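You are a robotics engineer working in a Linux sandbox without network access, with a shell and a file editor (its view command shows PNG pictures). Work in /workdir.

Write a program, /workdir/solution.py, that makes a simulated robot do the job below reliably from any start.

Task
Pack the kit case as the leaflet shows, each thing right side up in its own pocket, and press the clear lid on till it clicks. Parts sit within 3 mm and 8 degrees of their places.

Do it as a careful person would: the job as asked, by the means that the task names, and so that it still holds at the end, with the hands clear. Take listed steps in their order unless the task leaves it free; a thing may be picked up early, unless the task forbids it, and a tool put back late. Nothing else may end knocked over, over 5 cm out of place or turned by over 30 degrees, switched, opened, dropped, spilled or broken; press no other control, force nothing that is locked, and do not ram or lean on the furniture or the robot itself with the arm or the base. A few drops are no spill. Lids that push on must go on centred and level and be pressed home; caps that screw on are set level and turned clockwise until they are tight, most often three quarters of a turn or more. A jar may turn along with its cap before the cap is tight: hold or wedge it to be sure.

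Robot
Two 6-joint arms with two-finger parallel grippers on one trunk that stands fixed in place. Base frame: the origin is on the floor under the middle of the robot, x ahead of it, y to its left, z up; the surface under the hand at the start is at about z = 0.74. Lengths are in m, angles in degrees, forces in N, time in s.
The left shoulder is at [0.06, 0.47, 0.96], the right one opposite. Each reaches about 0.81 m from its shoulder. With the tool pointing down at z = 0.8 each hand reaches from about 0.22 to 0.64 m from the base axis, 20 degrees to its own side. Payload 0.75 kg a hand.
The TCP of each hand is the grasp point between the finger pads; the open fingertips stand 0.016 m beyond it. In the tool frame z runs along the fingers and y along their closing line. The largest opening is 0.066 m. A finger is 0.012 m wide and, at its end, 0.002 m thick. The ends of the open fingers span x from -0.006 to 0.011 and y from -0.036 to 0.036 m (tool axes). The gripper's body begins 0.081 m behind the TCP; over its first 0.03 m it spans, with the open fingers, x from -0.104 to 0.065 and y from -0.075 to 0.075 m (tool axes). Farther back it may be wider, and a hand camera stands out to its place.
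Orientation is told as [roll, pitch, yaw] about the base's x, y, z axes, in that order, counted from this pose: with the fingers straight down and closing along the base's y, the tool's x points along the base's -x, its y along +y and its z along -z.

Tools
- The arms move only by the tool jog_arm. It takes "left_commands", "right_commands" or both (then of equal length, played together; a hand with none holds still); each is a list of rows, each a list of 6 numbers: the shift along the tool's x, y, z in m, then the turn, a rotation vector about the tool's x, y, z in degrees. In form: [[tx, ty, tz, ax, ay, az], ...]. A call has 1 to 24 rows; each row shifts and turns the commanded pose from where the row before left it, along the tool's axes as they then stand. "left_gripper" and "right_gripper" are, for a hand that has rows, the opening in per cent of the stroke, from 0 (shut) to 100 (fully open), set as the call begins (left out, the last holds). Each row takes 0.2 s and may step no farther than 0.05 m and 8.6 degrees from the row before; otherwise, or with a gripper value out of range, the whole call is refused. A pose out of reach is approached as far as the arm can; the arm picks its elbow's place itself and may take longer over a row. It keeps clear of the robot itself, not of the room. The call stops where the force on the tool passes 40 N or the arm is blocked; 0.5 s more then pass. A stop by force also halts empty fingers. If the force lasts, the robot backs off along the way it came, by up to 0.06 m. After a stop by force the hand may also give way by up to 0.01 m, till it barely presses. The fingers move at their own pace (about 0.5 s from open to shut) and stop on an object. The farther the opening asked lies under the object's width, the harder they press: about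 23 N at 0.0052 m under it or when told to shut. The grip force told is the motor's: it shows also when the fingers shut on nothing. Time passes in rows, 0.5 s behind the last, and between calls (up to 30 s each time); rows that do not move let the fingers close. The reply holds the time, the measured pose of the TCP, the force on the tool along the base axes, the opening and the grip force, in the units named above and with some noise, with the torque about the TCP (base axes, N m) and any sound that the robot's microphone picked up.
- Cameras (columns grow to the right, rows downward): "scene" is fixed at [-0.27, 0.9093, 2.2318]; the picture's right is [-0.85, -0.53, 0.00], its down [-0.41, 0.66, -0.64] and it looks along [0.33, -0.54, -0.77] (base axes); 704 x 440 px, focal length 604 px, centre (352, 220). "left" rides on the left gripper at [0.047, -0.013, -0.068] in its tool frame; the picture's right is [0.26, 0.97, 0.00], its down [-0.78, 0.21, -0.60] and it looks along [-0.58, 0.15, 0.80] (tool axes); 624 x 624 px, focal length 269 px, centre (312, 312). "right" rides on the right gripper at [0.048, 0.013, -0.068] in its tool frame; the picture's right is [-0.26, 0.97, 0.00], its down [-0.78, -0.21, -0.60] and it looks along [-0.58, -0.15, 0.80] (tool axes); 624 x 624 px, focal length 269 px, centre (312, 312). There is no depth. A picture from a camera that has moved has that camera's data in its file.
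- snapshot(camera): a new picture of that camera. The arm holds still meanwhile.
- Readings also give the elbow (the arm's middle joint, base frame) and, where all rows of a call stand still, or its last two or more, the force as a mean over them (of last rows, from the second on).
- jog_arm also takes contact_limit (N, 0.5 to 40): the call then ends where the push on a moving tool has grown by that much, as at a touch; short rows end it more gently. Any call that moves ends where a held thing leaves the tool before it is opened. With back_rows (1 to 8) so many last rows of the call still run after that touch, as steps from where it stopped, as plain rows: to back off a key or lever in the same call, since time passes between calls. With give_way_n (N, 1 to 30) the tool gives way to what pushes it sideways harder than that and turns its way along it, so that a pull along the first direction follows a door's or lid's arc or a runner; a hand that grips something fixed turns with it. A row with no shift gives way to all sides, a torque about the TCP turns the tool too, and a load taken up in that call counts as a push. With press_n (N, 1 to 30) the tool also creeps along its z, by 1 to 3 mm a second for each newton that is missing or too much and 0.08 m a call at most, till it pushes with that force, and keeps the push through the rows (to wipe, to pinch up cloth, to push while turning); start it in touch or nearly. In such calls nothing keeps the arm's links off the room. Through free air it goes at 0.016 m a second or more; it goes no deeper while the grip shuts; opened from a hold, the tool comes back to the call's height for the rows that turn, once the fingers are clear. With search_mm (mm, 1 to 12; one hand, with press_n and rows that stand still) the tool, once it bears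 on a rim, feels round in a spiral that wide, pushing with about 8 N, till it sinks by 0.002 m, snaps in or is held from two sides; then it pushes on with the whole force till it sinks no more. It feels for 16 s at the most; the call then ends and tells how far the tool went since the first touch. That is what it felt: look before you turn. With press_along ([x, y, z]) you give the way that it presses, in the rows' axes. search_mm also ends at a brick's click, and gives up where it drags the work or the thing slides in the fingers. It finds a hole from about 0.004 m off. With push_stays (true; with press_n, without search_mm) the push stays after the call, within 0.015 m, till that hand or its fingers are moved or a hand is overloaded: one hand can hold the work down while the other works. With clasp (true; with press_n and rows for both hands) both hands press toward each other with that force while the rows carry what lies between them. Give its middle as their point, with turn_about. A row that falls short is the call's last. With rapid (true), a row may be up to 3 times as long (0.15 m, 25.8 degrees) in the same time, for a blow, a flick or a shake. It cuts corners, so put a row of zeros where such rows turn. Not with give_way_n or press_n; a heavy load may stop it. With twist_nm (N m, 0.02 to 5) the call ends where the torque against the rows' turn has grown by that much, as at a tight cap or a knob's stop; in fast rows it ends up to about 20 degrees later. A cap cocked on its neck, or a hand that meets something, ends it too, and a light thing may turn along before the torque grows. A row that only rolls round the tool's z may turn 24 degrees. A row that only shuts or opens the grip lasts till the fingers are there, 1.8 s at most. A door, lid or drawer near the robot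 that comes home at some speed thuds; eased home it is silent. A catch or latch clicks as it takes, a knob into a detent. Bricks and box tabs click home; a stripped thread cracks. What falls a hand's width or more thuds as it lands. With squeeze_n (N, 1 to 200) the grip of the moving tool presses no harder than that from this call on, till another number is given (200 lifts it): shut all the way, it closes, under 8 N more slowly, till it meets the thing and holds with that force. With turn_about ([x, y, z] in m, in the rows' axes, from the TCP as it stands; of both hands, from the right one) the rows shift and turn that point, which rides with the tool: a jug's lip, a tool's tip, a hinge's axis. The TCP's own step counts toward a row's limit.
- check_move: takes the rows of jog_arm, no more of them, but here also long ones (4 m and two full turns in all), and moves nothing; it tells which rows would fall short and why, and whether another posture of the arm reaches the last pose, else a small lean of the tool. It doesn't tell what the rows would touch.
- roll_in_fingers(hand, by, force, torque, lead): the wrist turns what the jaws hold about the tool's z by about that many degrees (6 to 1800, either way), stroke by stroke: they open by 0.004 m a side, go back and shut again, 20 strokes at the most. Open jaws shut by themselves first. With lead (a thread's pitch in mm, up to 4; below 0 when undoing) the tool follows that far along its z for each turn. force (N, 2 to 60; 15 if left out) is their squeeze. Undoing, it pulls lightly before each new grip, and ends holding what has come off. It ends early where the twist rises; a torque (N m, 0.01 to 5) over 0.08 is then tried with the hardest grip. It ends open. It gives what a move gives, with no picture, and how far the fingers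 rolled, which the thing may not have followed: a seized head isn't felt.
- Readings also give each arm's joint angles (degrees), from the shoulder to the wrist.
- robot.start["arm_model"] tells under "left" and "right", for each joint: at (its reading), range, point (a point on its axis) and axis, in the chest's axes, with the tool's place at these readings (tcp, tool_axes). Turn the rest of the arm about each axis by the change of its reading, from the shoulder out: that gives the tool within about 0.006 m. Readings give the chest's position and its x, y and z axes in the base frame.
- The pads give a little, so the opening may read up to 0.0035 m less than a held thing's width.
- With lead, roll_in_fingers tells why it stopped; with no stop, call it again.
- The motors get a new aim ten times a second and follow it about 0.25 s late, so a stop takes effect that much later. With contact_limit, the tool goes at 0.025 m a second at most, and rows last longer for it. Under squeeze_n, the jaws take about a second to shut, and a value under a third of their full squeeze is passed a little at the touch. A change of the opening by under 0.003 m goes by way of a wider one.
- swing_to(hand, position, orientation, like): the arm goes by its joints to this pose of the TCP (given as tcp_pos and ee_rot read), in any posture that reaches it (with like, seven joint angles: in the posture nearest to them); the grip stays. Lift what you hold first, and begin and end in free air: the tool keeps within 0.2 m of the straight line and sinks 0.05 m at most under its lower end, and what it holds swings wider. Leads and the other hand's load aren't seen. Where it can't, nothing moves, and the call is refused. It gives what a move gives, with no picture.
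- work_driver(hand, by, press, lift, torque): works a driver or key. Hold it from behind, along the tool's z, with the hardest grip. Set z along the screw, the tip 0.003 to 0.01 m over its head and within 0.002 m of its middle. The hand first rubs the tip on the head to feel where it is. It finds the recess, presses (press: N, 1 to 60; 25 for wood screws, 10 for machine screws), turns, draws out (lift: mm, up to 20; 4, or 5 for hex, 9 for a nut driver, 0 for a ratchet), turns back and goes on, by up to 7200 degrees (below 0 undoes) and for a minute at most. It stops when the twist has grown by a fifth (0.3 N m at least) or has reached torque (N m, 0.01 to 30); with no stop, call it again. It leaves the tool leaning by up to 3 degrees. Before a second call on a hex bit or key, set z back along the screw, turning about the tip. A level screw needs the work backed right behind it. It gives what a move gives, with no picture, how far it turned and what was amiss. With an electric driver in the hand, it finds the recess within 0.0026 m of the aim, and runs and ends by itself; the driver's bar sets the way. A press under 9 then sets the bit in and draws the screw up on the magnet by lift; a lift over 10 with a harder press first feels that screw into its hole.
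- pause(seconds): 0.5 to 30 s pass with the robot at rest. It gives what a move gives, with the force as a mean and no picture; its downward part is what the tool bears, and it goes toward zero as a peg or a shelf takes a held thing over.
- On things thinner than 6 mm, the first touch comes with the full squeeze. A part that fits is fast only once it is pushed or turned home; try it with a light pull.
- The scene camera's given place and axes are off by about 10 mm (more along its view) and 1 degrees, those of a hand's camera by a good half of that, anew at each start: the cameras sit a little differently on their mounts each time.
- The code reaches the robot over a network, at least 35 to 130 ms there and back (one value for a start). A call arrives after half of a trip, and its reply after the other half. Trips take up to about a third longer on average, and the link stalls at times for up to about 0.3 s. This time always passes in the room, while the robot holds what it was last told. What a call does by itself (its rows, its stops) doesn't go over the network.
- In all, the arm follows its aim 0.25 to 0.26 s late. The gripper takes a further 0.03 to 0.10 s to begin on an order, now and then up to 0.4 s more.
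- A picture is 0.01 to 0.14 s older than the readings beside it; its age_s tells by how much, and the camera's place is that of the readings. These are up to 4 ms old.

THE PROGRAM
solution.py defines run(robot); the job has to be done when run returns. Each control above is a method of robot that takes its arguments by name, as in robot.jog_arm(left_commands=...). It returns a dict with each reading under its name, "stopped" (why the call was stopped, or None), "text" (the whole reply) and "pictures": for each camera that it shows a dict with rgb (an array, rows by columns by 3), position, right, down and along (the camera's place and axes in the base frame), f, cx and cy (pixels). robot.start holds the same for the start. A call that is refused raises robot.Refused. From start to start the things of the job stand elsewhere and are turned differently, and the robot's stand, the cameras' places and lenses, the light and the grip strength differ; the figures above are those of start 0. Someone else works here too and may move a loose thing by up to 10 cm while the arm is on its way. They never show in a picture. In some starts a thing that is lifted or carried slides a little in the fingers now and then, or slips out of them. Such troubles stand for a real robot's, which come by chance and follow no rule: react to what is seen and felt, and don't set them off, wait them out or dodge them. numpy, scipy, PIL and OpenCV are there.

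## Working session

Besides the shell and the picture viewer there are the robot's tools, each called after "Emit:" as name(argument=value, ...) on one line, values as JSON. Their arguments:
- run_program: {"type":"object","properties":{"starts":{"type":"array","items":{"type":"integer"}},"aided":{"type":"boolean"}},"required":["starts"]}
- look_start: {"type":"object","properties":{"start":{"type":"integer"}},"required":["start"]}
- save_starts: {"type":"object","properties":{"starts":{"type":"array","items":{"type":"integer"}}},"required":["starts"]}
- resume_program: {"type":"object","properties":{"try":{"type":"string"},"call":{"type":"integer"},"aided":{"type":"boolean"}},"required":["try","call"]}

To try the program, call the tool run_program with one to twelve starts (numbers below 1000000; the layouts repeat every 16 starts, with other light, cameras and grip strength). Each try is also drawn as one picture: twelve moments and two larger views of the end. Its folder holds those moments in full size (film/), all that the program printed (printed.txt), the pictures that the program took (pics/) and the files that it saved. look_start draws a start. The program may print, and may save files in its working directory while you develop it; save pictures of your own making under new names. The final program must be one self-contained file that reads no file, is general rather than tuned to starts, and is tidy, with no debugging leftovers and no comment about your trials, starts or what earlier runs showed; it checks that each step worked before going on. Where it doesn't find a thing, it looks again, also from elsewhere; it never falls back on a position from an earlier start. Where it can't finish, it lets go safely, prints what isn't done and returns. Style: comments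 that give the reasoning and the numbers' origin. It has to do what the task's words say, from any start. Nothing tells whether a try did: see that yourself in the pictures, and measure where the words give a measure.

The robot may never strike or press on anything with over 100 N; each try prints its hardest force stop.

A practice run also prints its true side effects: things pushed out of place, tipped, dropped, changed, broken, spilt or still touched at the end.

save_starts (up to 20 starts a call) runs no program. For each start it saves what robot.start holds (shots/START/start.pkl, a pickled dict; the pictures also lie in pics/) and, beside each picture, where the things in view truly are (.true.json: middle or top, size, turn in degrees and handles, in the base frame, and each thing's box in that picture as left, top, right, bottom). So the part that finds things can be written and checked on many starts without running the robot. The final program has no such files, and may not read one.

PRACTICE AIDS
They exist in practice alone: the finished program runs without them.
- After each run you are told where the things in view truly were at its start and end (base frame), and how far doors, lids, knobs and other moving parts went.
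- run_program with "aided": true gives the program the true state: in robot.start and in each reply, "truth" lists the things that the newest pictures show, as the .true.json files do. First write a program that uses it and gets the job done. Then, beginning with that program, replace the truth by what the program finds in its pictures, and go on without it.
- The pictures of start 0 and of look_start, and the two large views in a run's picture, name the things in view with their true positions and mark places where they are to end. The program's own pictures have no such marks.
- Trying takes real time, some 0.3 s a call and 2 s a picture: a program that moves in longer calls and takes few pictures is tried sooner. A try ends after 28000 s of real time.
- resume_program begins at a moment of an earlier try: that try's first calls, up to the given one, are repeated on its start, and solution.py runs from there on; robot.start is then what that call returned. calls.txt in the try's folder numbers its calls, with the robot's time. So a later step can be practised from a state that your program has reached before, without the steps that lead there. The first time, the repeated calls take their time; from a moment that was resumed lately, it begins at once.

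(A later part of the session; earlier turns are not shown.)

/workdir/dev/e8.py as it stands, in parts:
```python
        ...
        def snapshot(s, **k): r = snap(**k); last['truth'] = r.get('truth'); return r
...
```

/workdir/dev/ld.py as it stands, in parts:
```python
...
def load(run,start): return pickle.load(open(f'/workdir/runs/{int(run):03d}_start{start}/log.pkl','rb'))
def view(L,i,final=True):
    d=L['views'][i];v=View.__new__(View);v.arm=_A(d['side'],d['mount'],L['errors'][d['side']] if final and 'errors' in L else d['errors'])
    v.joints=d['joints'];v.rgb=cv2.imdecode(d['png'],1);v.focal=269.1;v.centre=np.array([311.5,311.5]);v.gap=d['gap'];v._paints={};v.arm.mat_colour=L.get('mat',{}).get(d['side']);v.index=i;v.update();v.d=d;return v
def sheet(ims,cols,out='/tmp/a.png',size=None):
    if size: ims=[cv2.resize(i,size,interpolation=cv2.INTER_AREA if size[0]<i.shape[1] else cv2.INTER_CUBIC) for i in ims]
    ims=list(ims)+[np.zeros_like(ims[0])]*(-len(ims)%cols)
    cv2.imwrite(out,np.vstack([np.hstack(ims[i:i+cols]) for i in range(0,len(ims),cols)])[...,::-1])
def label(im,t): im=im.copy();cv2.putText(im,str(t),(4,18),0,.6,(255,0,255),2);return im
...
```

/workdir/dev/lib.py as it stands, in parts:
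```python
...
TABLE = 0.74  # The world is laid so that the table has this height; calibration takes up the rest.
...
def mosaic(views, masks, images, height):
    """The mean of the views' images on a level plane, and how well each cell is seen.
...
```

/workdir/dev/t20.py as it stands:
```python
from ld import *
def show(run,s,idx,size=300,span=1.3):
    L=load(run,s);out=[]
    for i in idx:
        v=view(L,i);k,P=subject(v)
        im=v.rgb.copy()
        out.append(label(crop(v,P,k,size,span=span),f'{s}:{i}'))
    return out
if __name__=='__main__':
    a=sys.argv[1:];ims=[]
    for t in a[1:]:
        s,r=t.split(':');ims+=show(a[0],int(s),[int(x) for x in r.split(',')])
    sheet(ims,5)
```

```bash
cd /workdir; head -8 runs/022_start49/notes.txt; sed -n 225,275p runs/022_start54/notes.txt | cut -c1-220; sed -n 225,255p runs/022_start60/notes.txt | cut -c1-220; cat runs/022_start61/notes.txt | cut -c1-200 | head -50
```

```text
calibration 8 2.14 2.78
calibration 16 2.27 2.72
calibration 24 2.27 2.72
   stock [('knob', 2)]
found 15 True True
red switch box right tilt -15 cost 6.49 relay [331.5 -305.3] t 137.00
   sight 36 101 0.97 1.00 [0.1 0.2 0.1] 0.01
   sight 37 192 0.93 1.00 [0.1 -0.0 -0.1] -0.00
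   line [-0.0 -2.2 0.0] 4.60
   line [-0.2 1.1 0.0] 6.21
   line [-0.2 -0.5 0.0] 5.50
   sink [-1.9 0.5 -4.5] [-0.2, -1.1, -1.9] inside 5.97
   bear 0 [0.2 0.2 -7.0] [-12.9, 22.2, 7.4]
   hand 120 49 0.94 [-0.1 0.0 0.0 -0.0] | 0.95 [-0.9 -0.1 0.5 0.4] gap 20.70
   ATTEMPT knob 0 0 7.09
   deep [0.6 0.2 -7.1] 7.16
   case 121 127 0.93 [0.0 -0.3 0.2] [0.0 -0.0 -0.1]
   check 121 88 0.85 0.77 [0.4 0.3 0.2] [0.0 0.1 0.0]
knob left tilt 40 cost 10.07  [610.4 29.0] t 477.50
   sight 122 120 0.99 1.00 [-0.5 0.5 0.0] 0.00
   sight 123 152 0.65 1.00 [-0.1 0.0 0.1] 0.00
   off [-0.5 1.1 0.2] held 124 79 0.84 [1.9 0.4 0.4] [0.3 -0.2 0.0] gap 20.30
   move 4.36 False J [-58.6 57.9 60.5 -5.7 22.6 9.9]
   STOP stopped in row 14 (left hand): the held thing left the tool; the commanded pose is now the measured one d in row 14 (left hand): the held thing left the tool; the commanded pose is now the measured one 
STOP stopped in row 14 (left hand): the held thing left the tool; the commanded pose is now the measured one time: 487.4
left_tcp_pos: [0.4115, -0.1061, 0.8243]
left_ee_rot: [1.9, -38.4, -63.4]
left_force: [-6.4, 11.1, -1.2]
left_torque: [-0.32, -0.14, 0.03]
left_finger_gap: 0.0
left_grasp_force: 26.0
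left_joint angles: [58.3, 52.3, 0.0, 60.4, 2.6, 28.9, -6.4]
left_elbow: [0.2038, 0.2371, 1.0958]
right_tcp
TROUBLE the left arm stopped in row 14 (left hand): the held thing left the tool; the commanded pose is now the measured one
find_case 923 0.80
   pocket knob False 0.00 0.00 0.25 0.24 [-3.0 0.5 8.7]
   stock [('knob', 1)]
TROUBLE no knob is in sight
find_case 970 0.85
   pocket knob False 0.00 0.00 0.25 0.27 [-3.2 -0.2 6.5]
   stock [('knob', 1)]
TROUBLE no knob is in sight
find_case 925 0.81
   pocket knob False 0.00 0.00 0.24 0.23 [-3.5 -0.2 7.3]
   stock [('knob', 1)]
TROUBLE no knob is in sight
find_case 967 0.84
   pocket knob False 0.00 0.00 0.25 0.21 [-3.4 -0.6 7.9]
   stock [('knob', 1)]
TROUBLE no knob is in sight
Traceback (most recent call last):
  File "solution.py", line 1889, in run
    p.pack(); p.rest(); note('DONE', p.arms['left'].reply['time'], p.arms['right'].reply['time'])
    ~~~~~~^^
  File "solution.py", line 1834, in pack
    self.advance()
    ~~~~~~~~~~~~^^
  File "solution.py", line 1797, in advance
   bear 0 [-1.2 -0.1 -6.3] [-10.8, 23.2, 4.3]
knob right tilt 40 cost 6.47 relay [608.0 -34.2] t 486.80
   sight 121 114 0.95 0.89 [-0.8 0.3 -0.2] 0.00
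   sight 122 223 0.93 0.89 [-0.0 -0.0 0.1] 0.00
   sight 123 330 0.92 0.90 [-0.0 -0.0 0.0] -0.00
   off [0.9 -0.3 0.8] held 124 81 0.77 [0.5 -0.1 -0.0] [0.1 0.1 0.0] gap 20.60
   move 5.13 [270.0 0.0] J [51.2 52.5 74.0 41.5 69.1 -121.8]
   STOP stopped in row 15 (right hand): the held thing left the tool; the commanded pose is now the measured one d in row 15 (right hand): the held thing left the tool; the commanded pose is now the measured one 
STOP stopped in row 15 (right hand): the held thing left the tool; the commanded pose is now the measured one time: 510.0
left_tcp_pos: [0.299, 0.5163, 1.0215]
left_ee_rot: [-2.7, 0.6, 0.2]
left_force: [-0.9, 0.5, -1.1]
left_torque: [0.01, -0.09, 0.01]
left_finger_gap: 0.0658
left_grasp_force: 0.0
left_joint angles: [-13.0, -20.6, 0.0, 118.4, 2.5, 83.4, -13.1]
left_elbow: [0.0111, 0.4589, 1.2622]
right_tcp_
TROUBLE the right arm stopped in row 15 (right hand): the held thing left the tool; the commanded pose is now the measured one
find_case 827 0.77
   stock [('knob', 1)]
TROUBLE no knob is in sight
find_case 805 0.74
   stock [('knob', 1)]
TROUBLE no knob is in sight
find_case 849 0.78
calibration 8 3.02 1.17
calibration 16 4.21 1.40
calibration 24 4.21 1.80
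   stock []
found 17 True True
knob right tilt 45 cost 7.96 relay [626.9 -13.3] t 132.60
   sight 37 112 0.93 1.00 [-0.5 0.3 1.3] 0.00
   sight 38 211 0.87 1.00 [0.5 0.2 -0.5] 0.00
   sight 39 258 0.71 1.00 [0.0 0.0 -0.0] 0.00
   off [0.1 0.7 -0.3] held 40 81 0.76 [0.1 -0.1 0.3] [-0.0 -0.1 -0.0] gap 20.60
   move 4.78 [300.0 -30.0] J [43.8 54.2 73.0 46.5 74.9 -126.5]
   hand 41 81 0.81 [-0.8 0.2 0.1 -0.3] | 0.85 [-1.2 0.2 0.3 -0.7] gap 20.60
   spot 41 40 1.00
   down 1.12
red switch box right tilt -25 cost 4.09  [389.7 -300.0] t 175.50
   sight 42 104 1.00 1.00 [0.3 -0.1 -0.3] 0.02
   sight 43 201 1.00 1.00 [-0.0 -0.0 0.2] -0.00
   off [0.3 -0.3 1.0] held 44 59 0.96 [-0.0 -0.1 0.8] [-0.5 -0.3 0.1] gap 18.90
   move 3.42 False J [35.7 63.3 44.0 24.4 60.0 116.7]
   hand 45 59 0.91 [0.1 0.0 -0.1 -0.0] | 0.87 [0.1 0.0 -0.1 -0.2] gap 18.90
   case 45 201 0.82 [-0.1 -0.2 0.5] [0.1 0.2 -0.0]
   hand 46 59 0.81 [0.1 0.1 -0.0 0.1] | 0.89 [0.4 0.2 0.6 -0.3] gap 18.90
   case 46 426 0.82 [0.2 0.0 0.4] [0.1 0.2 -0.0]
   line [-1.7 -2.0 -0.1] 5.00
   line [0.5 2.0 -0.2] 7.92
   line [-0.7 -0.9 0.1] 8.83
   sink [1.0 -1.0 -6.4] [10.2, 7.1, -2.0] inside 4.78
   hand 47 45 0.95 [0.1 -0.0 -0.0 -0.0] | 0.95 [0.1 0.0 -0.0 -0.0] gap 18.90
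   ATTEMPT red switch box 0 -1 5.28
   deep [0.4 -0.3 -5.3] 5.78
   case 48 257 0.83 [-0.1 0.2 0.4] [0.2 0.2 0.0]
   check 48 61 0.93 0.92 [0.6 0.2 -0.4] [-0.0 0.1 0.4]
brown switch box right tilt 5 cost 1.85  [313.0 -556.5] t 202.60
   sight 49 3 0.03 -0.07 [3.8 1.5 -0.0] 1.26
TROUBLE the brown switch box is not where it was
find_case 2151 0.86
   stock []
brown switch box right tilt 5 cost 2.46  [291.3 -640.2] t 254.80
   sight 64 26 0.24 0.18 [-0.5 -3.5 -0.3] -0.35
TROUBLE the brown switch box is not where it was
find_case 2140 0.86
   stock []
brown switch box right tilt 5 cost 2.39  [293.1 -635.5] t 313.90
   sight 79 35 0.30 -0.07 [-4.4 4.4 0.8] -0.27
TROUBLE the brown switch box is not where it was
find_case 2117 0.84
   stock []
brown switch box right tilt 5 cost 2.39  [293.0 -635.6] t 372.80
   sight 94 34 0.27 -0.11 [0.1 4.6 0.2] -0.32
TROUBLE the brown switch box is not where it was
```

```bash
cd /workdir; ls runs/022_start49 runs/022_start49/film; cat > dev/t36.py <<'E'
from ld import *
L=load(sys.argv[1],sys.argv[2]); idx=[int(a) for a in sys.argv[3].split(',')] if len(sys.argv)>3 else None
print([(i,d['tag'],d['side'][0]) for i,d in enumerate(L['views']) if d['tag'] in('survey','calibrate')])
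if idx: sheet([label(view(L,i).rgb,i) for i in idx],int(sys.argv[4]) if len(sys.argv)>4 else 3,size=(int(sys.argv[5]),)*2 if len(sys.argv)>5 else (480,480))
E
cd dev; python t36.py 22 49 | cut -c1-900
```

```text
runs/022_start49:
calls.txt
film
film.png
log.pkl
notes.txt
pics
printed.txt
solution.py

runs/022_start49/film:
00_0s.png
01_28s.png
02_54s.png
03_90s.png
04_119s.png
05_161s.png
06_202s.png
07_251s.png
08_312s.png
09_410s.png
10_507s.png
11_625s.png
[(11, 'calibrate', 'l'), (12, 'calibrate', 'l'), (13, 'calibrate', 'l'), (14, 'calibrate', 'l'), (15, 'calibrate', 'l'), (16, 'calibrate', 'l'), (17, 'calibrate', 'l'), (29, 'calibrate', 'r'), (30, 'calibrate', 'r'), (31, 'calibrate', 'r'), (32, 'calibrate', 'r'), (33, 'calibrate', 'r'), (34, 'calibrate', 'r'), (35, 'calibrate', 'r'), (113, 'survey', 'l'), (114, 'survey', 'l'), (115, 'survey', 'l'), (116, 'survey', 'l'), (117, 'survey', 'l'), (118, 'survey', 'l'), (119, 'survey', 'l'), (120, 'survey', 'r'), (121, 'survey', 'r'), (122, 'survey', 'r'), (123, 'survey', 'r'), (124, 'survey', 'r'), (125, 'survey', 'r'), (126, 'survey', 'r'), (127, 'survey', 'r'), (128, 'survey', 'r'), (129, 'survey', 'r'), (130, 'survey', 'r'), (131, 'survey', 'r'), (132, 'survey', 'r'), (133, 'survey', 'r'), (134, 'survey', 'l'), (135, 'survey', 'l'), (136, 'survey', 'l'), (137, 'survey', 'l'), (138, 'survey
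```

```bash
cd /workdir/dev; python t36.py 22 49 11,16,17,113,118,119 >/dev/null
```

```text
(no output)
```

View /tmp/a.png

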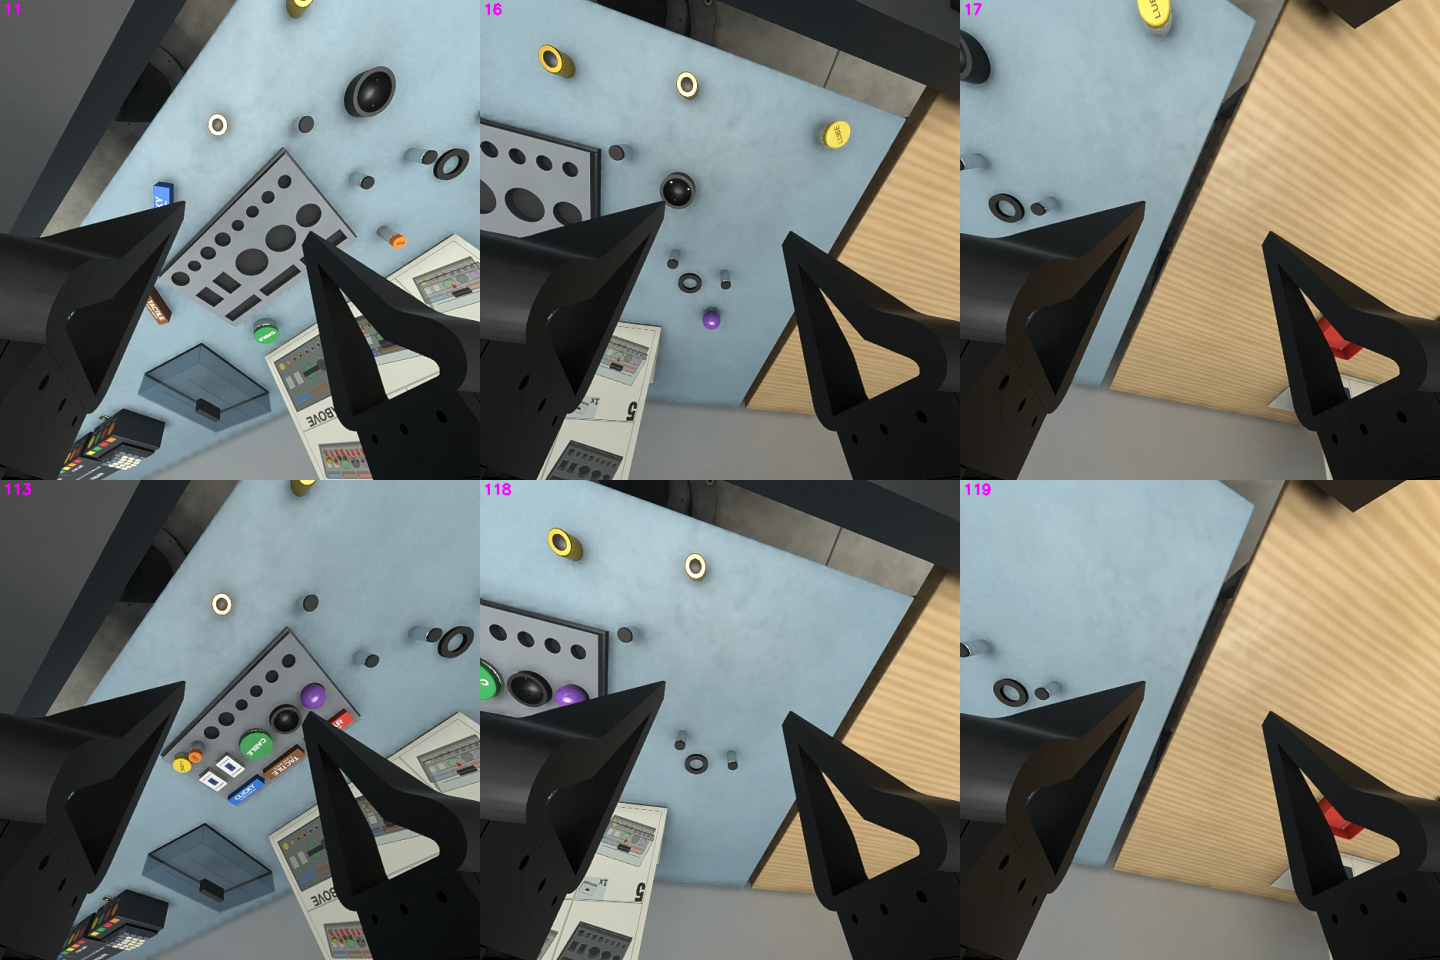

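```bash
cd /workdir/dev; cat > t37.py <<'E'
from ld import *
# colour mosaic of a set of views
def cmosaic(views,h):
    out=[mosaic(views,[v.open for v in views],[v.rgb[...,c] for v in views],h) for c in range(3)]
    im=np.dstack([o[0] for o in out]).clip(0,255).astype(np.uint8)
    return np.ascontiguousarray(im.transpose(1,0,2)[::-1,::-1])
if __name__=='__main__':
    ims=[]
    for a in sys.argv[2:]:
        s,r=a.split(':');L=load(sys.argv[1],s);i0,i1=map(int,r.split('-'))
        ims.append(label(cmosaic([view(L,i) for i in range(i0,i1+1)],TABLE+.015),a))
    sheet(ims,2)
E
python t36.py 22 54 | cut -c1-700;python t36.py 22 60 | cut -c1-700; python t36.py 22 61 | cut -c1-700
```

```text
[(11, 'calibrate', 'l'), (12, 'calibrate', 'l'), (13, 'calibrate', 'l'), (14, 'calibrate', 'l'), (15, 'calibrate', 'l'), (16, 'calibrate', 'l'), (17, 'calibrate', 'l'), (29, 'calibrate', 'r'), (30, 'calibrate', 'r'), (31, 'calibrate', 'r'), (32, 'calibrate', 'r'), (33, 'calibrate', 'r'), (34, 'calibrate', 'r'), (35, 'calibrate', 'r'), (125, 'survey', 'l'), (126, 'survey', 'l'), (127, 'survey', 'l'), (128, 'survey', 'l'), (129, 'survey', 'l'), (130, 'survey', 'l'), (131, 'survey', 'l'), (132, 'survey', 'r'), (133, 'survey', 'r'), (134, 'survey', 'r'), (135, 'survey', 'r'), (136, 'survey', 'r'), (137, 'survey', 'r'), (138, 'survey', 'r'), (139, 'survey', 'r'), (140, 'survey', 'r'), (141, 'surv
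[(12, 'calibrate', 'l'), (13, 'calibrate', 'l'), (14, 'calibrate', 'l'), (15, 'calibrate', 'l'), (16, 'calibrate', 'l'), (17, 'calibrate', 'l'), (18, 'calibrate', 'l'), (30, 'calibrate', 'r'), (31, 'calibrate', 'r'), (32, 'calibrate', 'r'), (33, 'calibrate', 'r'), (34, 'calibrate', 'r'), (35, 'calibrate', 'r'), (36, 'calibrate', 'r'), (125, 'survey', 'r'), (126, 'survey', 'r'), (127, 'survey', 'r'), (128, 'survey', 'r'), (129, 'survey', 'r'), (130, 'survey', 'r'), (131, 'survey', 'r'), (132, 'survey', 'l'), (133, 'survey', 'l'), (134, 'survey', 'l'), (135, 'survey', 'l'), (136, 'survey', 'l'), (137, 'survey', 'l'), (138, 'survey', 'l'), (139, 'survey', 'l'), (140, 'survey', 'l'), (141, 'surv
[(12, 'calibrate', 'l'), (13, 'calibrate', 'l'), (14, 'calibrate', 'l'), (15, 'calibrate', 'l'), (16, 'calibrate', 'l'), (17, 'calibrate', 'l'), (18, 'calibrate', 'l'), (30, 'calibrate', 'r'), (31, 'calibrate', 'r'), (32, 'calibrate', 'r'), (33, 'calibrate', 'r'), (34, 'calibrate', 'r'), (35, 'calibrate', 'r'), (36, 'calibrate', 'r'), (50, 'survey', 'r'), (51, 'survey', 'r'), (52, 'survey', 'r'), (53, 'survey', 'r'), (54, 'survey', 'r'), (55, 'survey', 'r'), (56, 'survey', 'r'), (57, 'survey', 'l'), (58, 'survey', 'l'), (59, 'survey', 'l'), (60, 'survey', 'l'), (61, 'survey', 'l'), (62, 'survey', 'l'), (63, 'survey', 'l'), (65, 'survey', 'r'), (66, 'survey', 'r'), (67, 'survey', 'r'), (68, '
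```

```bash
cd /workdir/dev; python t37.py 22 49:113-126 54:125-138 60:125-138 61:50-63
```

```text
(no output)
```

View /tmp/a.png

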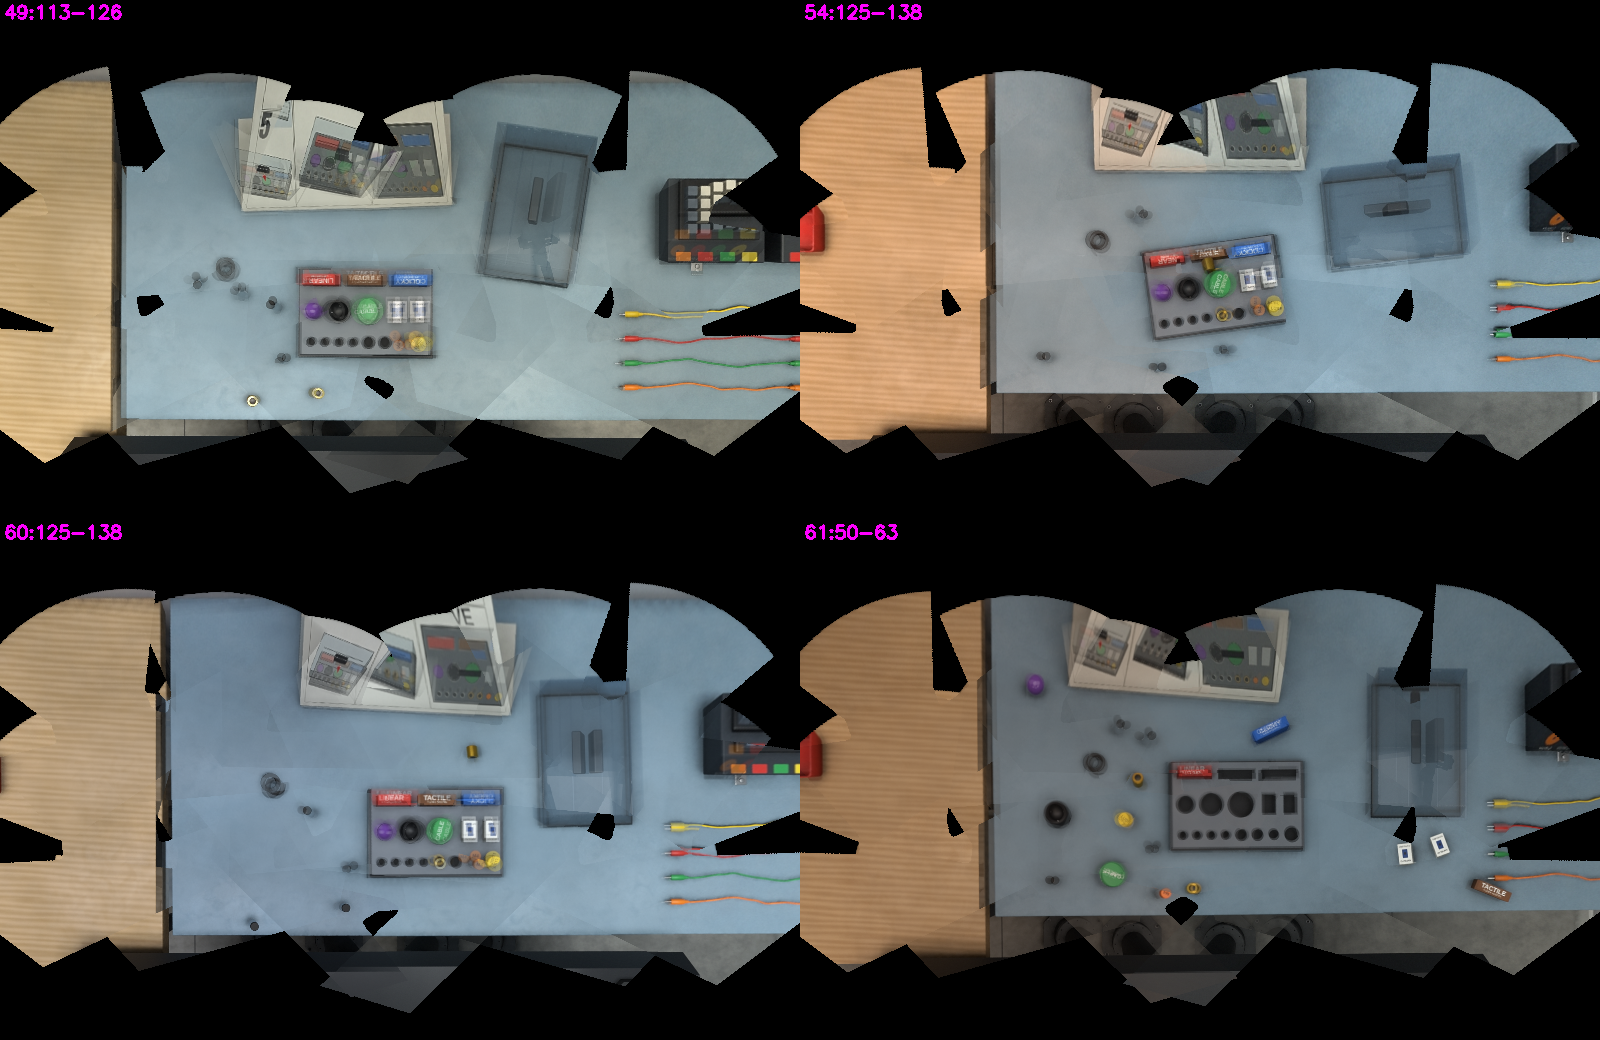

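```bash
cd /workdir; grep -l "left the tool" runs/*/notes.txt runs/*/printed.txt runs/*/calls.txt 2>/dev/null; ls runs | wc -l; for s in 50 51 52 54 55 56 57 58 60 63 49; do echo == $s; awk '/tilt/{k=$0} /SLID/{print substr(k,1,70), " :: ", prev} {prev=substr($0,1,110)}' runs/022_start$s/notes.txt; done; grep -h "^knob" runs/02[12]*/notes.txt | awk '{print $4}' | sort -n | uniq -c
```

```text
runs/022_start54/notes.txt
runs/022_start60/notes.txt
58
== 50
ball right tilt 25 cost 3.49  [329.0 59.5] t 398.80  ::     hand 99 29 0.54 [0.0 -0.1 0.2 0.0] | 0.82 [-1.5 0.3 1.9 -0.8] gap 32.20
== 51
blue switch box right tilt -25 cost 5.04  [448.7 -456.1] t 188.40  ::     hand 53 63 0.35 [0.1 0.1 -0.1 0.1] | 0.98 [-0.2 -0.0 -2.0 -0.3] gap 18.90
ball right tilt 5 cost 0.40  [360.9 -0.8] t 343.20  ::     hand 87 31 0.61 [-0.0 -0.0 -0.0 -0.0] | 0.95 [-0.3 0.2 1.0 -0.2] gap 32.20
tenting leg right tilt 0 cost 0.57  [331.4 0.1] t 628.60  ::     hand 155 14 0.15 [-0.0 0.1 -0.0 -0.1] | 0.89 [-0.0 -0.0 -1.8 0.4] gap 14.60
== 52
ball left tilt 10 cost 1.33  [386.9 231.5] t 323.30  ::     hand 80 29 0.48 [0.1 0.2 -0.1 0.1] | 0.81 [-0.5 -0.2 1.1 -0.2] gap 32.20
== 54
brown switch box right tilt -20 cost 3.15  [398.8 -564.1] t 171.80  ::     hand 46 60 0.72 [0.3 0.2 -0.6 -0.1] | 0.95 [0.1 0.0 -1.9 -0.2] gap 18.80
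== 55
ball left tilt 15 cost 1.85  [608.1 192.0] t 280.50  ::     hand 75 32 0.48 [-0.0 -0.1 -0.1 -0.0] | 0.74 [-0.7 -0.3 1.2 -0.4] gap 32.30
controller pack right tilt 5 cost 3.27  [285.2 -507.9] t 339.90  ::     hand 92 60 0.67 [0.1 0.1 0.0 -0.2] | 0.88 [0.5 0.1 -0.3 -2.1] gap 24.50
== 56
blue switch box right tilt 15 cost 9.10  [611.4 -171.3] t 220.50  ::     hand 58 74 0.42 [-0.0 0.0 0.1 -0.1] | 0.66 [-4.1 1.5 3.8 1.7] gap 19.50
blue switch box right tilt 15 cost 9.10  [611.4 -171.3] t 220.50  ::     hand 59 73 0.22 [0.0 -0.3 0.1 -0.1] | 0.59 [-0.8 0.7 -3.5 0.9] gap 19.00
ball left tilt 10 cost 0.84  [566.4 169.8] t 321.30  ::     hand 81 31 0.52 [0.0 0.0 0.0 0.0] | 0.81 [-0.5 -0.3 2.0 -1.9] gap 32.50
blue switch box right tilt 10 cost 2.57  [540.5 -116.1] t 710.30  ::     hand 182 74 0.33 [-0.0 0.4 0.0 -0.1] | 0.55 [2.5 0.7 1.0 0.7] gap 19.00
blue switch box right tilt 10 cost 2.57  [540.5 -116.1] t 710.30  ::     hand 183 71 0.14 [-0.1 -0.1 -0.0 -0.0] | 0.54 [-1.2 0.4 -3.3 -3.7] gap 19.00
== 57
blue switch box right tilt 10 cost 9.10  [255.9 -311.7] t 256.90  ::     hand 58 66 0.57 [-0.1 0.0 -0.0 -0.0] | 0.81 [-1.0 1.1 2.6 -0.4] gap 19.10
== 58
lube pot right tilt 0 cost 0.51  [271.5 -3.0] t 377.00  ::     hand 103 49 0.65 [-0.1 0.0 0.5 0.3] | 0.91 [-0.8 0.5 1.2 1.3] gap 26.00
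tenting leg left tilt 15 cost 3.60  [307.5 328.4] t 589.40  ::     hand 158 47 0.32 [0.2 -0.1 0.3 0.2] | 0.92 [-3.4 -0.2 1.0 7.1] gap 14.50
== 60
red switch box right tilt 10 cost 2.04  [344.4 -303.2] t 137.50  ::     hand 40 66 0.44 [-0.3 0.5 -0.4 0.0] | 0.93 [-0.4 0.3 -2.1 -0.5] gap 18.80
== 63
ball right tilt 5 cost 1.32  [276.5 10.8] t 286.30  ::     hand 74 28 0.46 [0.1 0.1 0.2 0.0] | 0.87 [-1.3 0.6 1.6 -0.7] gap 32.20
tenting leg right tilt -5 cost 1.38  [264.6 -104.1] t 588.10  ::     hand 147 35 0.27 [-0.3 -0.0 -0.2 -0.3] | 0.95 [3.7 -0.4 -0.4 -7.8] gap 14.40
tenting leg right tilt -5 cost 1.38  [264.6 -104.1] t 588.10  ::     hand 148 11 0.64 [0.0 -0.0 0.0 0.0] | 0.91 [-0.2 0.4 2.0 -1.5] gap 14.40
== 49
ball left tilt 0 cost 0.29  [566.6 361.4] t 305.40  ::     hand 83 27 0.64 [0.0 -0.1 0.1 0.0] | 0.91 [-0.5 -0.3 1.4 -0.2] gap 32.30
      1 -15
      2 -10
      5 -5
      1 0
      4 5
      3 10
      4 15
      4 20
      3 25
      2 30
      2 40
      1 45
      1 50
```

```bash
cd /workdir; cat runs/022_start54/printed.txt; grep -n -B3 -A2 "left the" runs/022_start54/calls.txt runs/022_start60/calls.txt | cut -c1-260; cd dev; python t20.py 22 54:122,123,124,125 60:121,123,124,125
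```

```text
exception no knob is in sightTraceback (most recent call last):
  File "/workdir/dev/t20.py", line 12, in <module>
    s,r=t.split(':');ims+=show(a[0],int(s),[int(x) for x in r.split(',')])
                          ~~~~^^^^^^^^^^^^^^^^^^^^^^^^^^^^^^^^^^^^^^^^^^^^
  File "/workdir/dev/t20.py", line 5, in show
    v=view(L,i);k,P=subject(v)
                ^^^
TypeError: cannot unpack non-iterable NoneType object
```

```bash
cd /workdir/dev; cat t20.py; python t20.py 22 54:122,123,124 60:121,123,124 61:37,39,40,41; cd ..; head -3 runs/022_start54/calls.txt | cut -c1-300; grep -n " 48[0-9]\.[0-9]" runs/022_start54/calls.txt | cut -c1-200
```

```text
from ld import *
def show(run,s,idx,size=300,span=1.3):
    L=load(run,s);out=[]
    for i in idx:
        v=view(L,i);k,P=subject(v)
        im=v.rgb.copy()
        out.append(label(crop(v,P,k,size,span=span),f'{s}:{i}'))
    return out
if __name__=='__main__':
    a=sys.argv[1:];ims=[]
    for t in a[1:]:
        s,r=t.split(':');ims+=show(a[0],int(s),[int(x) for x in r.split(',')])
    sheet(ims,5)
1 0.8 s swing_to
2 4.2 s jog_arm
3 5.0 s swing_to
338:338 480.9 s jog_arm
339:339 481.0 s snapshot
340:340 482.6 s jog_arm
341:341 482.7 s snapshot
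342:342 483.9 s jog_arm
343:343 484.0 s snapshot
344:344 487.4 s jog_arm
345:345 488.2 s swing_to
346:346 489.4 s jog_arm
```

View /tmp/a.png

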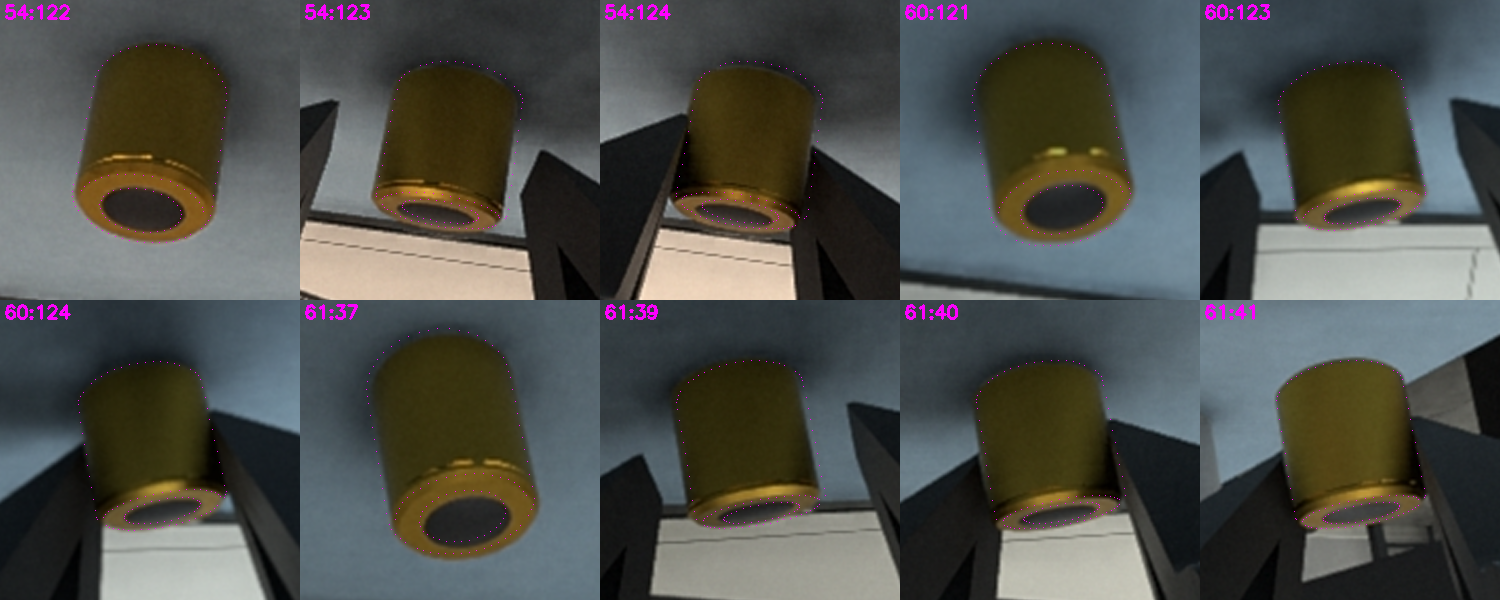

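```bash
cd /workdir; cp solution.py dev/solution_022.py; cat > solution.py <<'E'
import numpy as np, cv2
from scipy.spatial.transform import Rotation
def run(robot):
    r=robot.start
    R=Rotation.from_euler('xyz',r['left_ee_rot'],degrees=True).as_matrix()@np.diag([-1,1,-1.])
    up=R.T@[0,0,1.]
    ims=[]
    for k in range(14):
        rows=[list(up*0.01)+[0,0,0]]*(2 if k<4 else 1) if k<8 else [[0,0.01,0,0,0,0]]*3
        r=robot.jog_arm(left_commands=rows)
        s=robot.snapshot(camera='left')
        kn=[t for t in s.get('truth',[]) if 'knob' in t['name']]
        print(r['time'],r['left_tcp_pos'],r['left_finger_gap'],r['left_grasp_force'],r['stopped'],[(t['centre'],t.get('tilt')) for t in kn if t['centre'][0]>.55])
E
```

```text
(no output)
```

Emit:
resume_program(try="022_start54", call=343, aided=true)

```text
start 54: the program ran to its end; ended at 499 s after 28 calls; force stops 0; side effects: none; picture: runs/023_start54/film.png
truly, at the start (base frame, m): kit case middle [0.463, -0.073, 0.751], turned -83.0 degrees; red switch box middle [0.351, -0.406, 0.751], turned 130.0 degrees; brown switch box middle [0.395, -0.564, 0.751], turned -109.0 degrees; blue switch box middle [0.292, -0.201, 0.751], turned 114.0 degrees; white controller pack middle [0.461, -0.347, 0.751], turned -173.0 degrees; white controller pack middle [0.425, -0.277, 0.751], turned 171.0 degrees; purple ball middle [0.388, 0.242, 0.757], turned 152.0 degrees; black ball seat middle [0.474, 0.134, 0.751], turned 68.0 degrees; cable tin middle [0.376, 0.171, 0.752], turned 97.0 degrees; tenting leg middle [0.601, 0.078, 0.757], turned -103.0 degrees; tenting leg middle [0.301, 0.04, 0.757], turned 34.0 degrees; tenting leg middle [0.334, -0.091, 0.757], turned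 173.0 degrees; tenting leg middle [0.321, 0.266, 0.757], turned -124.0 degrees; brass knob middle [0.404, 0.109, 0.751], turned -94.0 degrees; brass knob middle [0.608, 0.028, 0.751], turned 42.0 degrees; screw vial middle [0.588, 0.269, 0.76], turned 54.0 degrees
truly, at the end (base frame, m): kit case middle [0.462, -0.07, 0.751], turned -82.0 degrees; red switch box middle [0.509, 0.022, 0.761], turned 98.0 degrees; brown switch box middle [0.521, -0.062, 0.761], turned -82.0 degrees; blue switch box middle [0.534, -0.146, 0.761], turned 98.0 degrees; white controller pack middle [0.477, -0.173, 0.761], turned 98.0 degrees; white controller pack middle [0.47, -0.132, 0.761], turned 98.0 degrees; purple ball middle [0.447, 0.032, 0.767], turned 110.0 degrees; black ball seat middle [0.454, -0.019, 0.761], turned 62.0 degrees; cable tin middle [0.463, -0.076, 0.762], turned 163.0 degrees; tenting leg middle [0.601, 0.078, 0.757], turned -103.0 degrees; tenting leg middle [0.301, 0.04, 0.757], turned 34.0 degrees; tenting leg middle [0.334, -0.091, 0.757], turned 173.0 degrees; tenting leg middle [0.321, 0.266, 0.757], turned -124.0 degrees; brass knob middle [0.404, -0.086, 0.761], turned -95.0 degrees; brass knob middle [0.62, 0.051, 0.751], turned -37.0 degrees; screw vial middle [0.412, -0.149, 0.77], turned 1.0 degrees
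485.0 [0.602, 0.0314, 0.7667] 0.0203 32.7 None [([0.605, 0.03, 0.755], 1)]
486.0 [0.6022, 0.0311, 0.7865] 0.0203 32.9 None [([0.605, 0.029, 0.774], 1)]
487.1 [0.6013, 0.0319, 0.804] 0.0203 32.8 None [([0.604, 0.03, 0.792], 2)]
488.1 [0.6012, 0.0318, 0.8251] 0.0203 32.9 None [([0.604, 0.03, 0.813], 1)]
488.9 [0.6004, 0.0328, 0.8324] 0.0203 33.1 None [([0.603, 0.031, 0.82], 2)]
489.8 [0.6008, 0.0324, 0.8435] 0.0203 32.8 None [([0.604, 0.031, 0.831], 2)]
490.6 [0.6014, 0.0314, 0.8531] 0.0203 32.4 None [([0.604, 0.03, 0.841], 2)]
491.5 [0.6016, 0.0316, 0.8645] 0.0104 0.1 None [([0.617, 0.045, 0.761], 67)]
492.6 [0.6042, 0.0357, 0.8756] 0.0 25.6 stopped in row 3 (left hand): the held thing left the tool; the commanded pose is now the measured one [([0.62, 0.051, 0.751], 90)]
493.8 [0.6112, 0.0622, 0.8533] 0.0 25.6 None [([0.62, 0.051, 0.751], 90)]
495.0 [0.6224, 0.0906, 0.8551] 0.0 25.7 None [([0.62, 0.051, 0.751], 90)]
496.3 [0.6332, 0.1179, 0.8563] 0.0 25.6 None [([0.62, 0.051, 0.751], 90)]
497.5 [0.644, 0.144, 0.8569] 0.0 25.9 None [([0.62, 0.051, 0.751], 90)]
498.7 [0.6557, 0.1724, 0.8574] 0.0 25.8 None [([0.62, 0.051, 0.751], 90)]
```

```bash
cd /workdir; cat > solution.py <<'E'
import numpy as np, cv2
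from scipy.spatial.transform import Rotation
def run(robot):
    r=robot.start
    R=Rotation.from_euler('xyz',r['left_ee_rot'],degrees=True).as_matrix()@np.diag([-1,1,-1.])
    up=R.T@[0,0,1.]
    z=[[0]*6]*3
    robot.jog_arm(left_commands=z,left_gripper=55)
    robot.jog_arm(left_commands=[list(-up*0.003+[0,0,0.002])+[0,0,0]]*3+z)
    r=robot.jog_arm(left_commands=z*2,left_gripper=0)
    print(r['time'],r['left_tcp_pos'],r['left_finger_gap'])
    for k in range(14):
        rows=[list(up*0.01)+[0,0,0]]*(2 if k<4 else 1) if k<8 else [[0,0.01,0,0,0,0]]*3
        r=robot.jog_arm(left_commands=rows)
        s=robot.snapshot(camera='left')
        kn=[t for t in s.get('truth',[]) if 'knob' in t['name']]
        print(r['time'],r['left_tcp_pos'],r['left_finger_gap'],r['left_grasp_force'],r['stopped'],[(t['centre'],t.get('tilt')) for t in kn if t['centre'][0]>.55])
E
```

```text
(no output)
```

Emit:
resume_program(try="022_start54", call=343, aided=true)

```text
start 54: the program ran to its end; ended at 504 s after 31 calls; force stops 0; side effects: none; picture: runs/024_start54/film.png
truly, at the start (base frame, m): kit case middle [0.463, -0.073, 0.751], turned -83.0 degrees; red switch box middle [0.351, -0.406, 0.751], turned 130.0 degrees; brown switch box middle [0.395, -0.564, 0.751], turned -109.0 degrees; blue switch box middle [0.292, -0.201, 0.751], turned 114.0 degrees; white controller pack middle [0.461, -0.347, 0.751], turned -173.0 degrees; white controller pack middle [0.425, -0.277, 0.751], turned 171.0 degrees; purple ball middle [0.388, 0.242, 0.757], turned 152.0 degrees; black ball seat middle [0.474, 0.134, 0.751], turned 68.0 degrees; cable tin middle [0.376, 0.171, 0.752], turned 97.0 degrees; tenting leg middle [0.601, 0.078, 0.757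], turned -103.0 degrees; tenting leg middle [0.301, 0.04, 0.757], turned 34.0 degrees; tenting leg middle [0.334, -0.091, 0.757], turned 173.0 degrees; tenting leg middle [0.321, 0.266, 0.757], turned -124.0 degrees; brass knob middle [0.404, 0.109, 0.751], turned -94.0 degrees; brass knob middle [0.608, 0.028, 0.751], turned 42.0 degrees; screw vial middle [0.588, 0.269, 0.76], turned 54.0 degrees
truly, at the end (base frame, m): kit case middle [0.462, -0.07, 0.751], turned -82.0 degrees; red switch box middle [0.509, 0.022, 0.761], turned 98.0 degrees; brown switch box middle [0.521, -0.062, 0.761], turned -82.0 degrees; blue switch box middle [0.534, -0.146, 0.761], turned 98.0 degrees; white controller pack middle [0.477, -0.173, 0.761], turned 98.0 degrees; white controller pack middle [0.47, -0.132, 0.761], turned 98.0 degrees; purple ball middle [0.447, 0.032, 0.767], turned 110.0 degrees; black ball seat middle [0.454, -0.019, 0.761], turned 62.0 degrees; cable tin middle [0.463, -0.076, 0.762], turned 163.0 degrees; tenting leg middle [0.601, 0.078, 0.757], turned -103.0 degrees; tenting leg middle [0.301, 0.04, 0.757], turned 34.0 degrees; tenting leg middle [0.334, -0.091, 0.757], turned 173.0 degrees; tenting leg middle [0.321, 0.266, 0.757], turned -124.0 degrees; brass knob middle [0.404, -0.086, 0.761], turned -95.0 degrees; brass knob middle [0.602, 0.024, 0.751], turned 37.0 degrees; screw vial middle [0.412, -0.149, 0.77], turned 1.0 degrees
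489.1 [0.61, 0.0243, 0.7629] 0.0203
490.1 [0.6075, 0.0267, 0.7633] 0.0203 32.9 None [([0.604, 0.027, 0.751], 1)]
491.1 [0.6047, 0.0297, 0.7748] 0.0203 32.7 None [([0.601, 0.03, 0.763], 2)]
492.3 [0.6048, 0.0299, 0.7945] 0.0219 0.0 None [([0.602, 0.019, 0.757], 12)]
493.5 [0.6055, 0.0289, 0.809] 0.0 22.7 stopped in row 2 (left hand): the held thing left the tool; the commanded pose is now the measured one [([0.602, 0.024, 0.751], 0)]
494.3 [0.6041, 0.0307, 0.8063] 0.0 23.0 None [([0.602, 0.024, 0.751], 0)]
495.1 [0.602, 0.0328, 0.8043] 0.0 22.6 None [([0.602, 0.024, 0.751], 0)]
496.0 [0.6007, 0.0339, 0.8079] 0.0 23.4 None [([0.602, 0.024, 0.751], 0)]
496.9 [0.6014, 0.033, 0.8192] 0.0 22.7 None [([0.602, 0.024, 0.751], 0)]
498.1 [0.6116, 0.0584, 0.8248] 0.0 23.3 None [([0.602, 0.024, 0.751], 0)]
499.3 [0.6227, 0.0845, 0.8261] 0.0 22.7 None [([0.602, 0.024, 0.751], 0)]
500.6 [0.6344, 0.1128, 0.827] 0.0 23.0 None [([0.602, 0.024, 0.751], 0)]
501.8 [0.6459, 0.1406, 0.8273] 0.0 23.1 None [([0.602, 0.024, 0.751], 0)]
503.0 [0.6565, 0.1682, 0.8292] 0.0 22.8 None []
504.2 [0.6675, 0.1954, 0.8304] 0.0 23.5 None []
```

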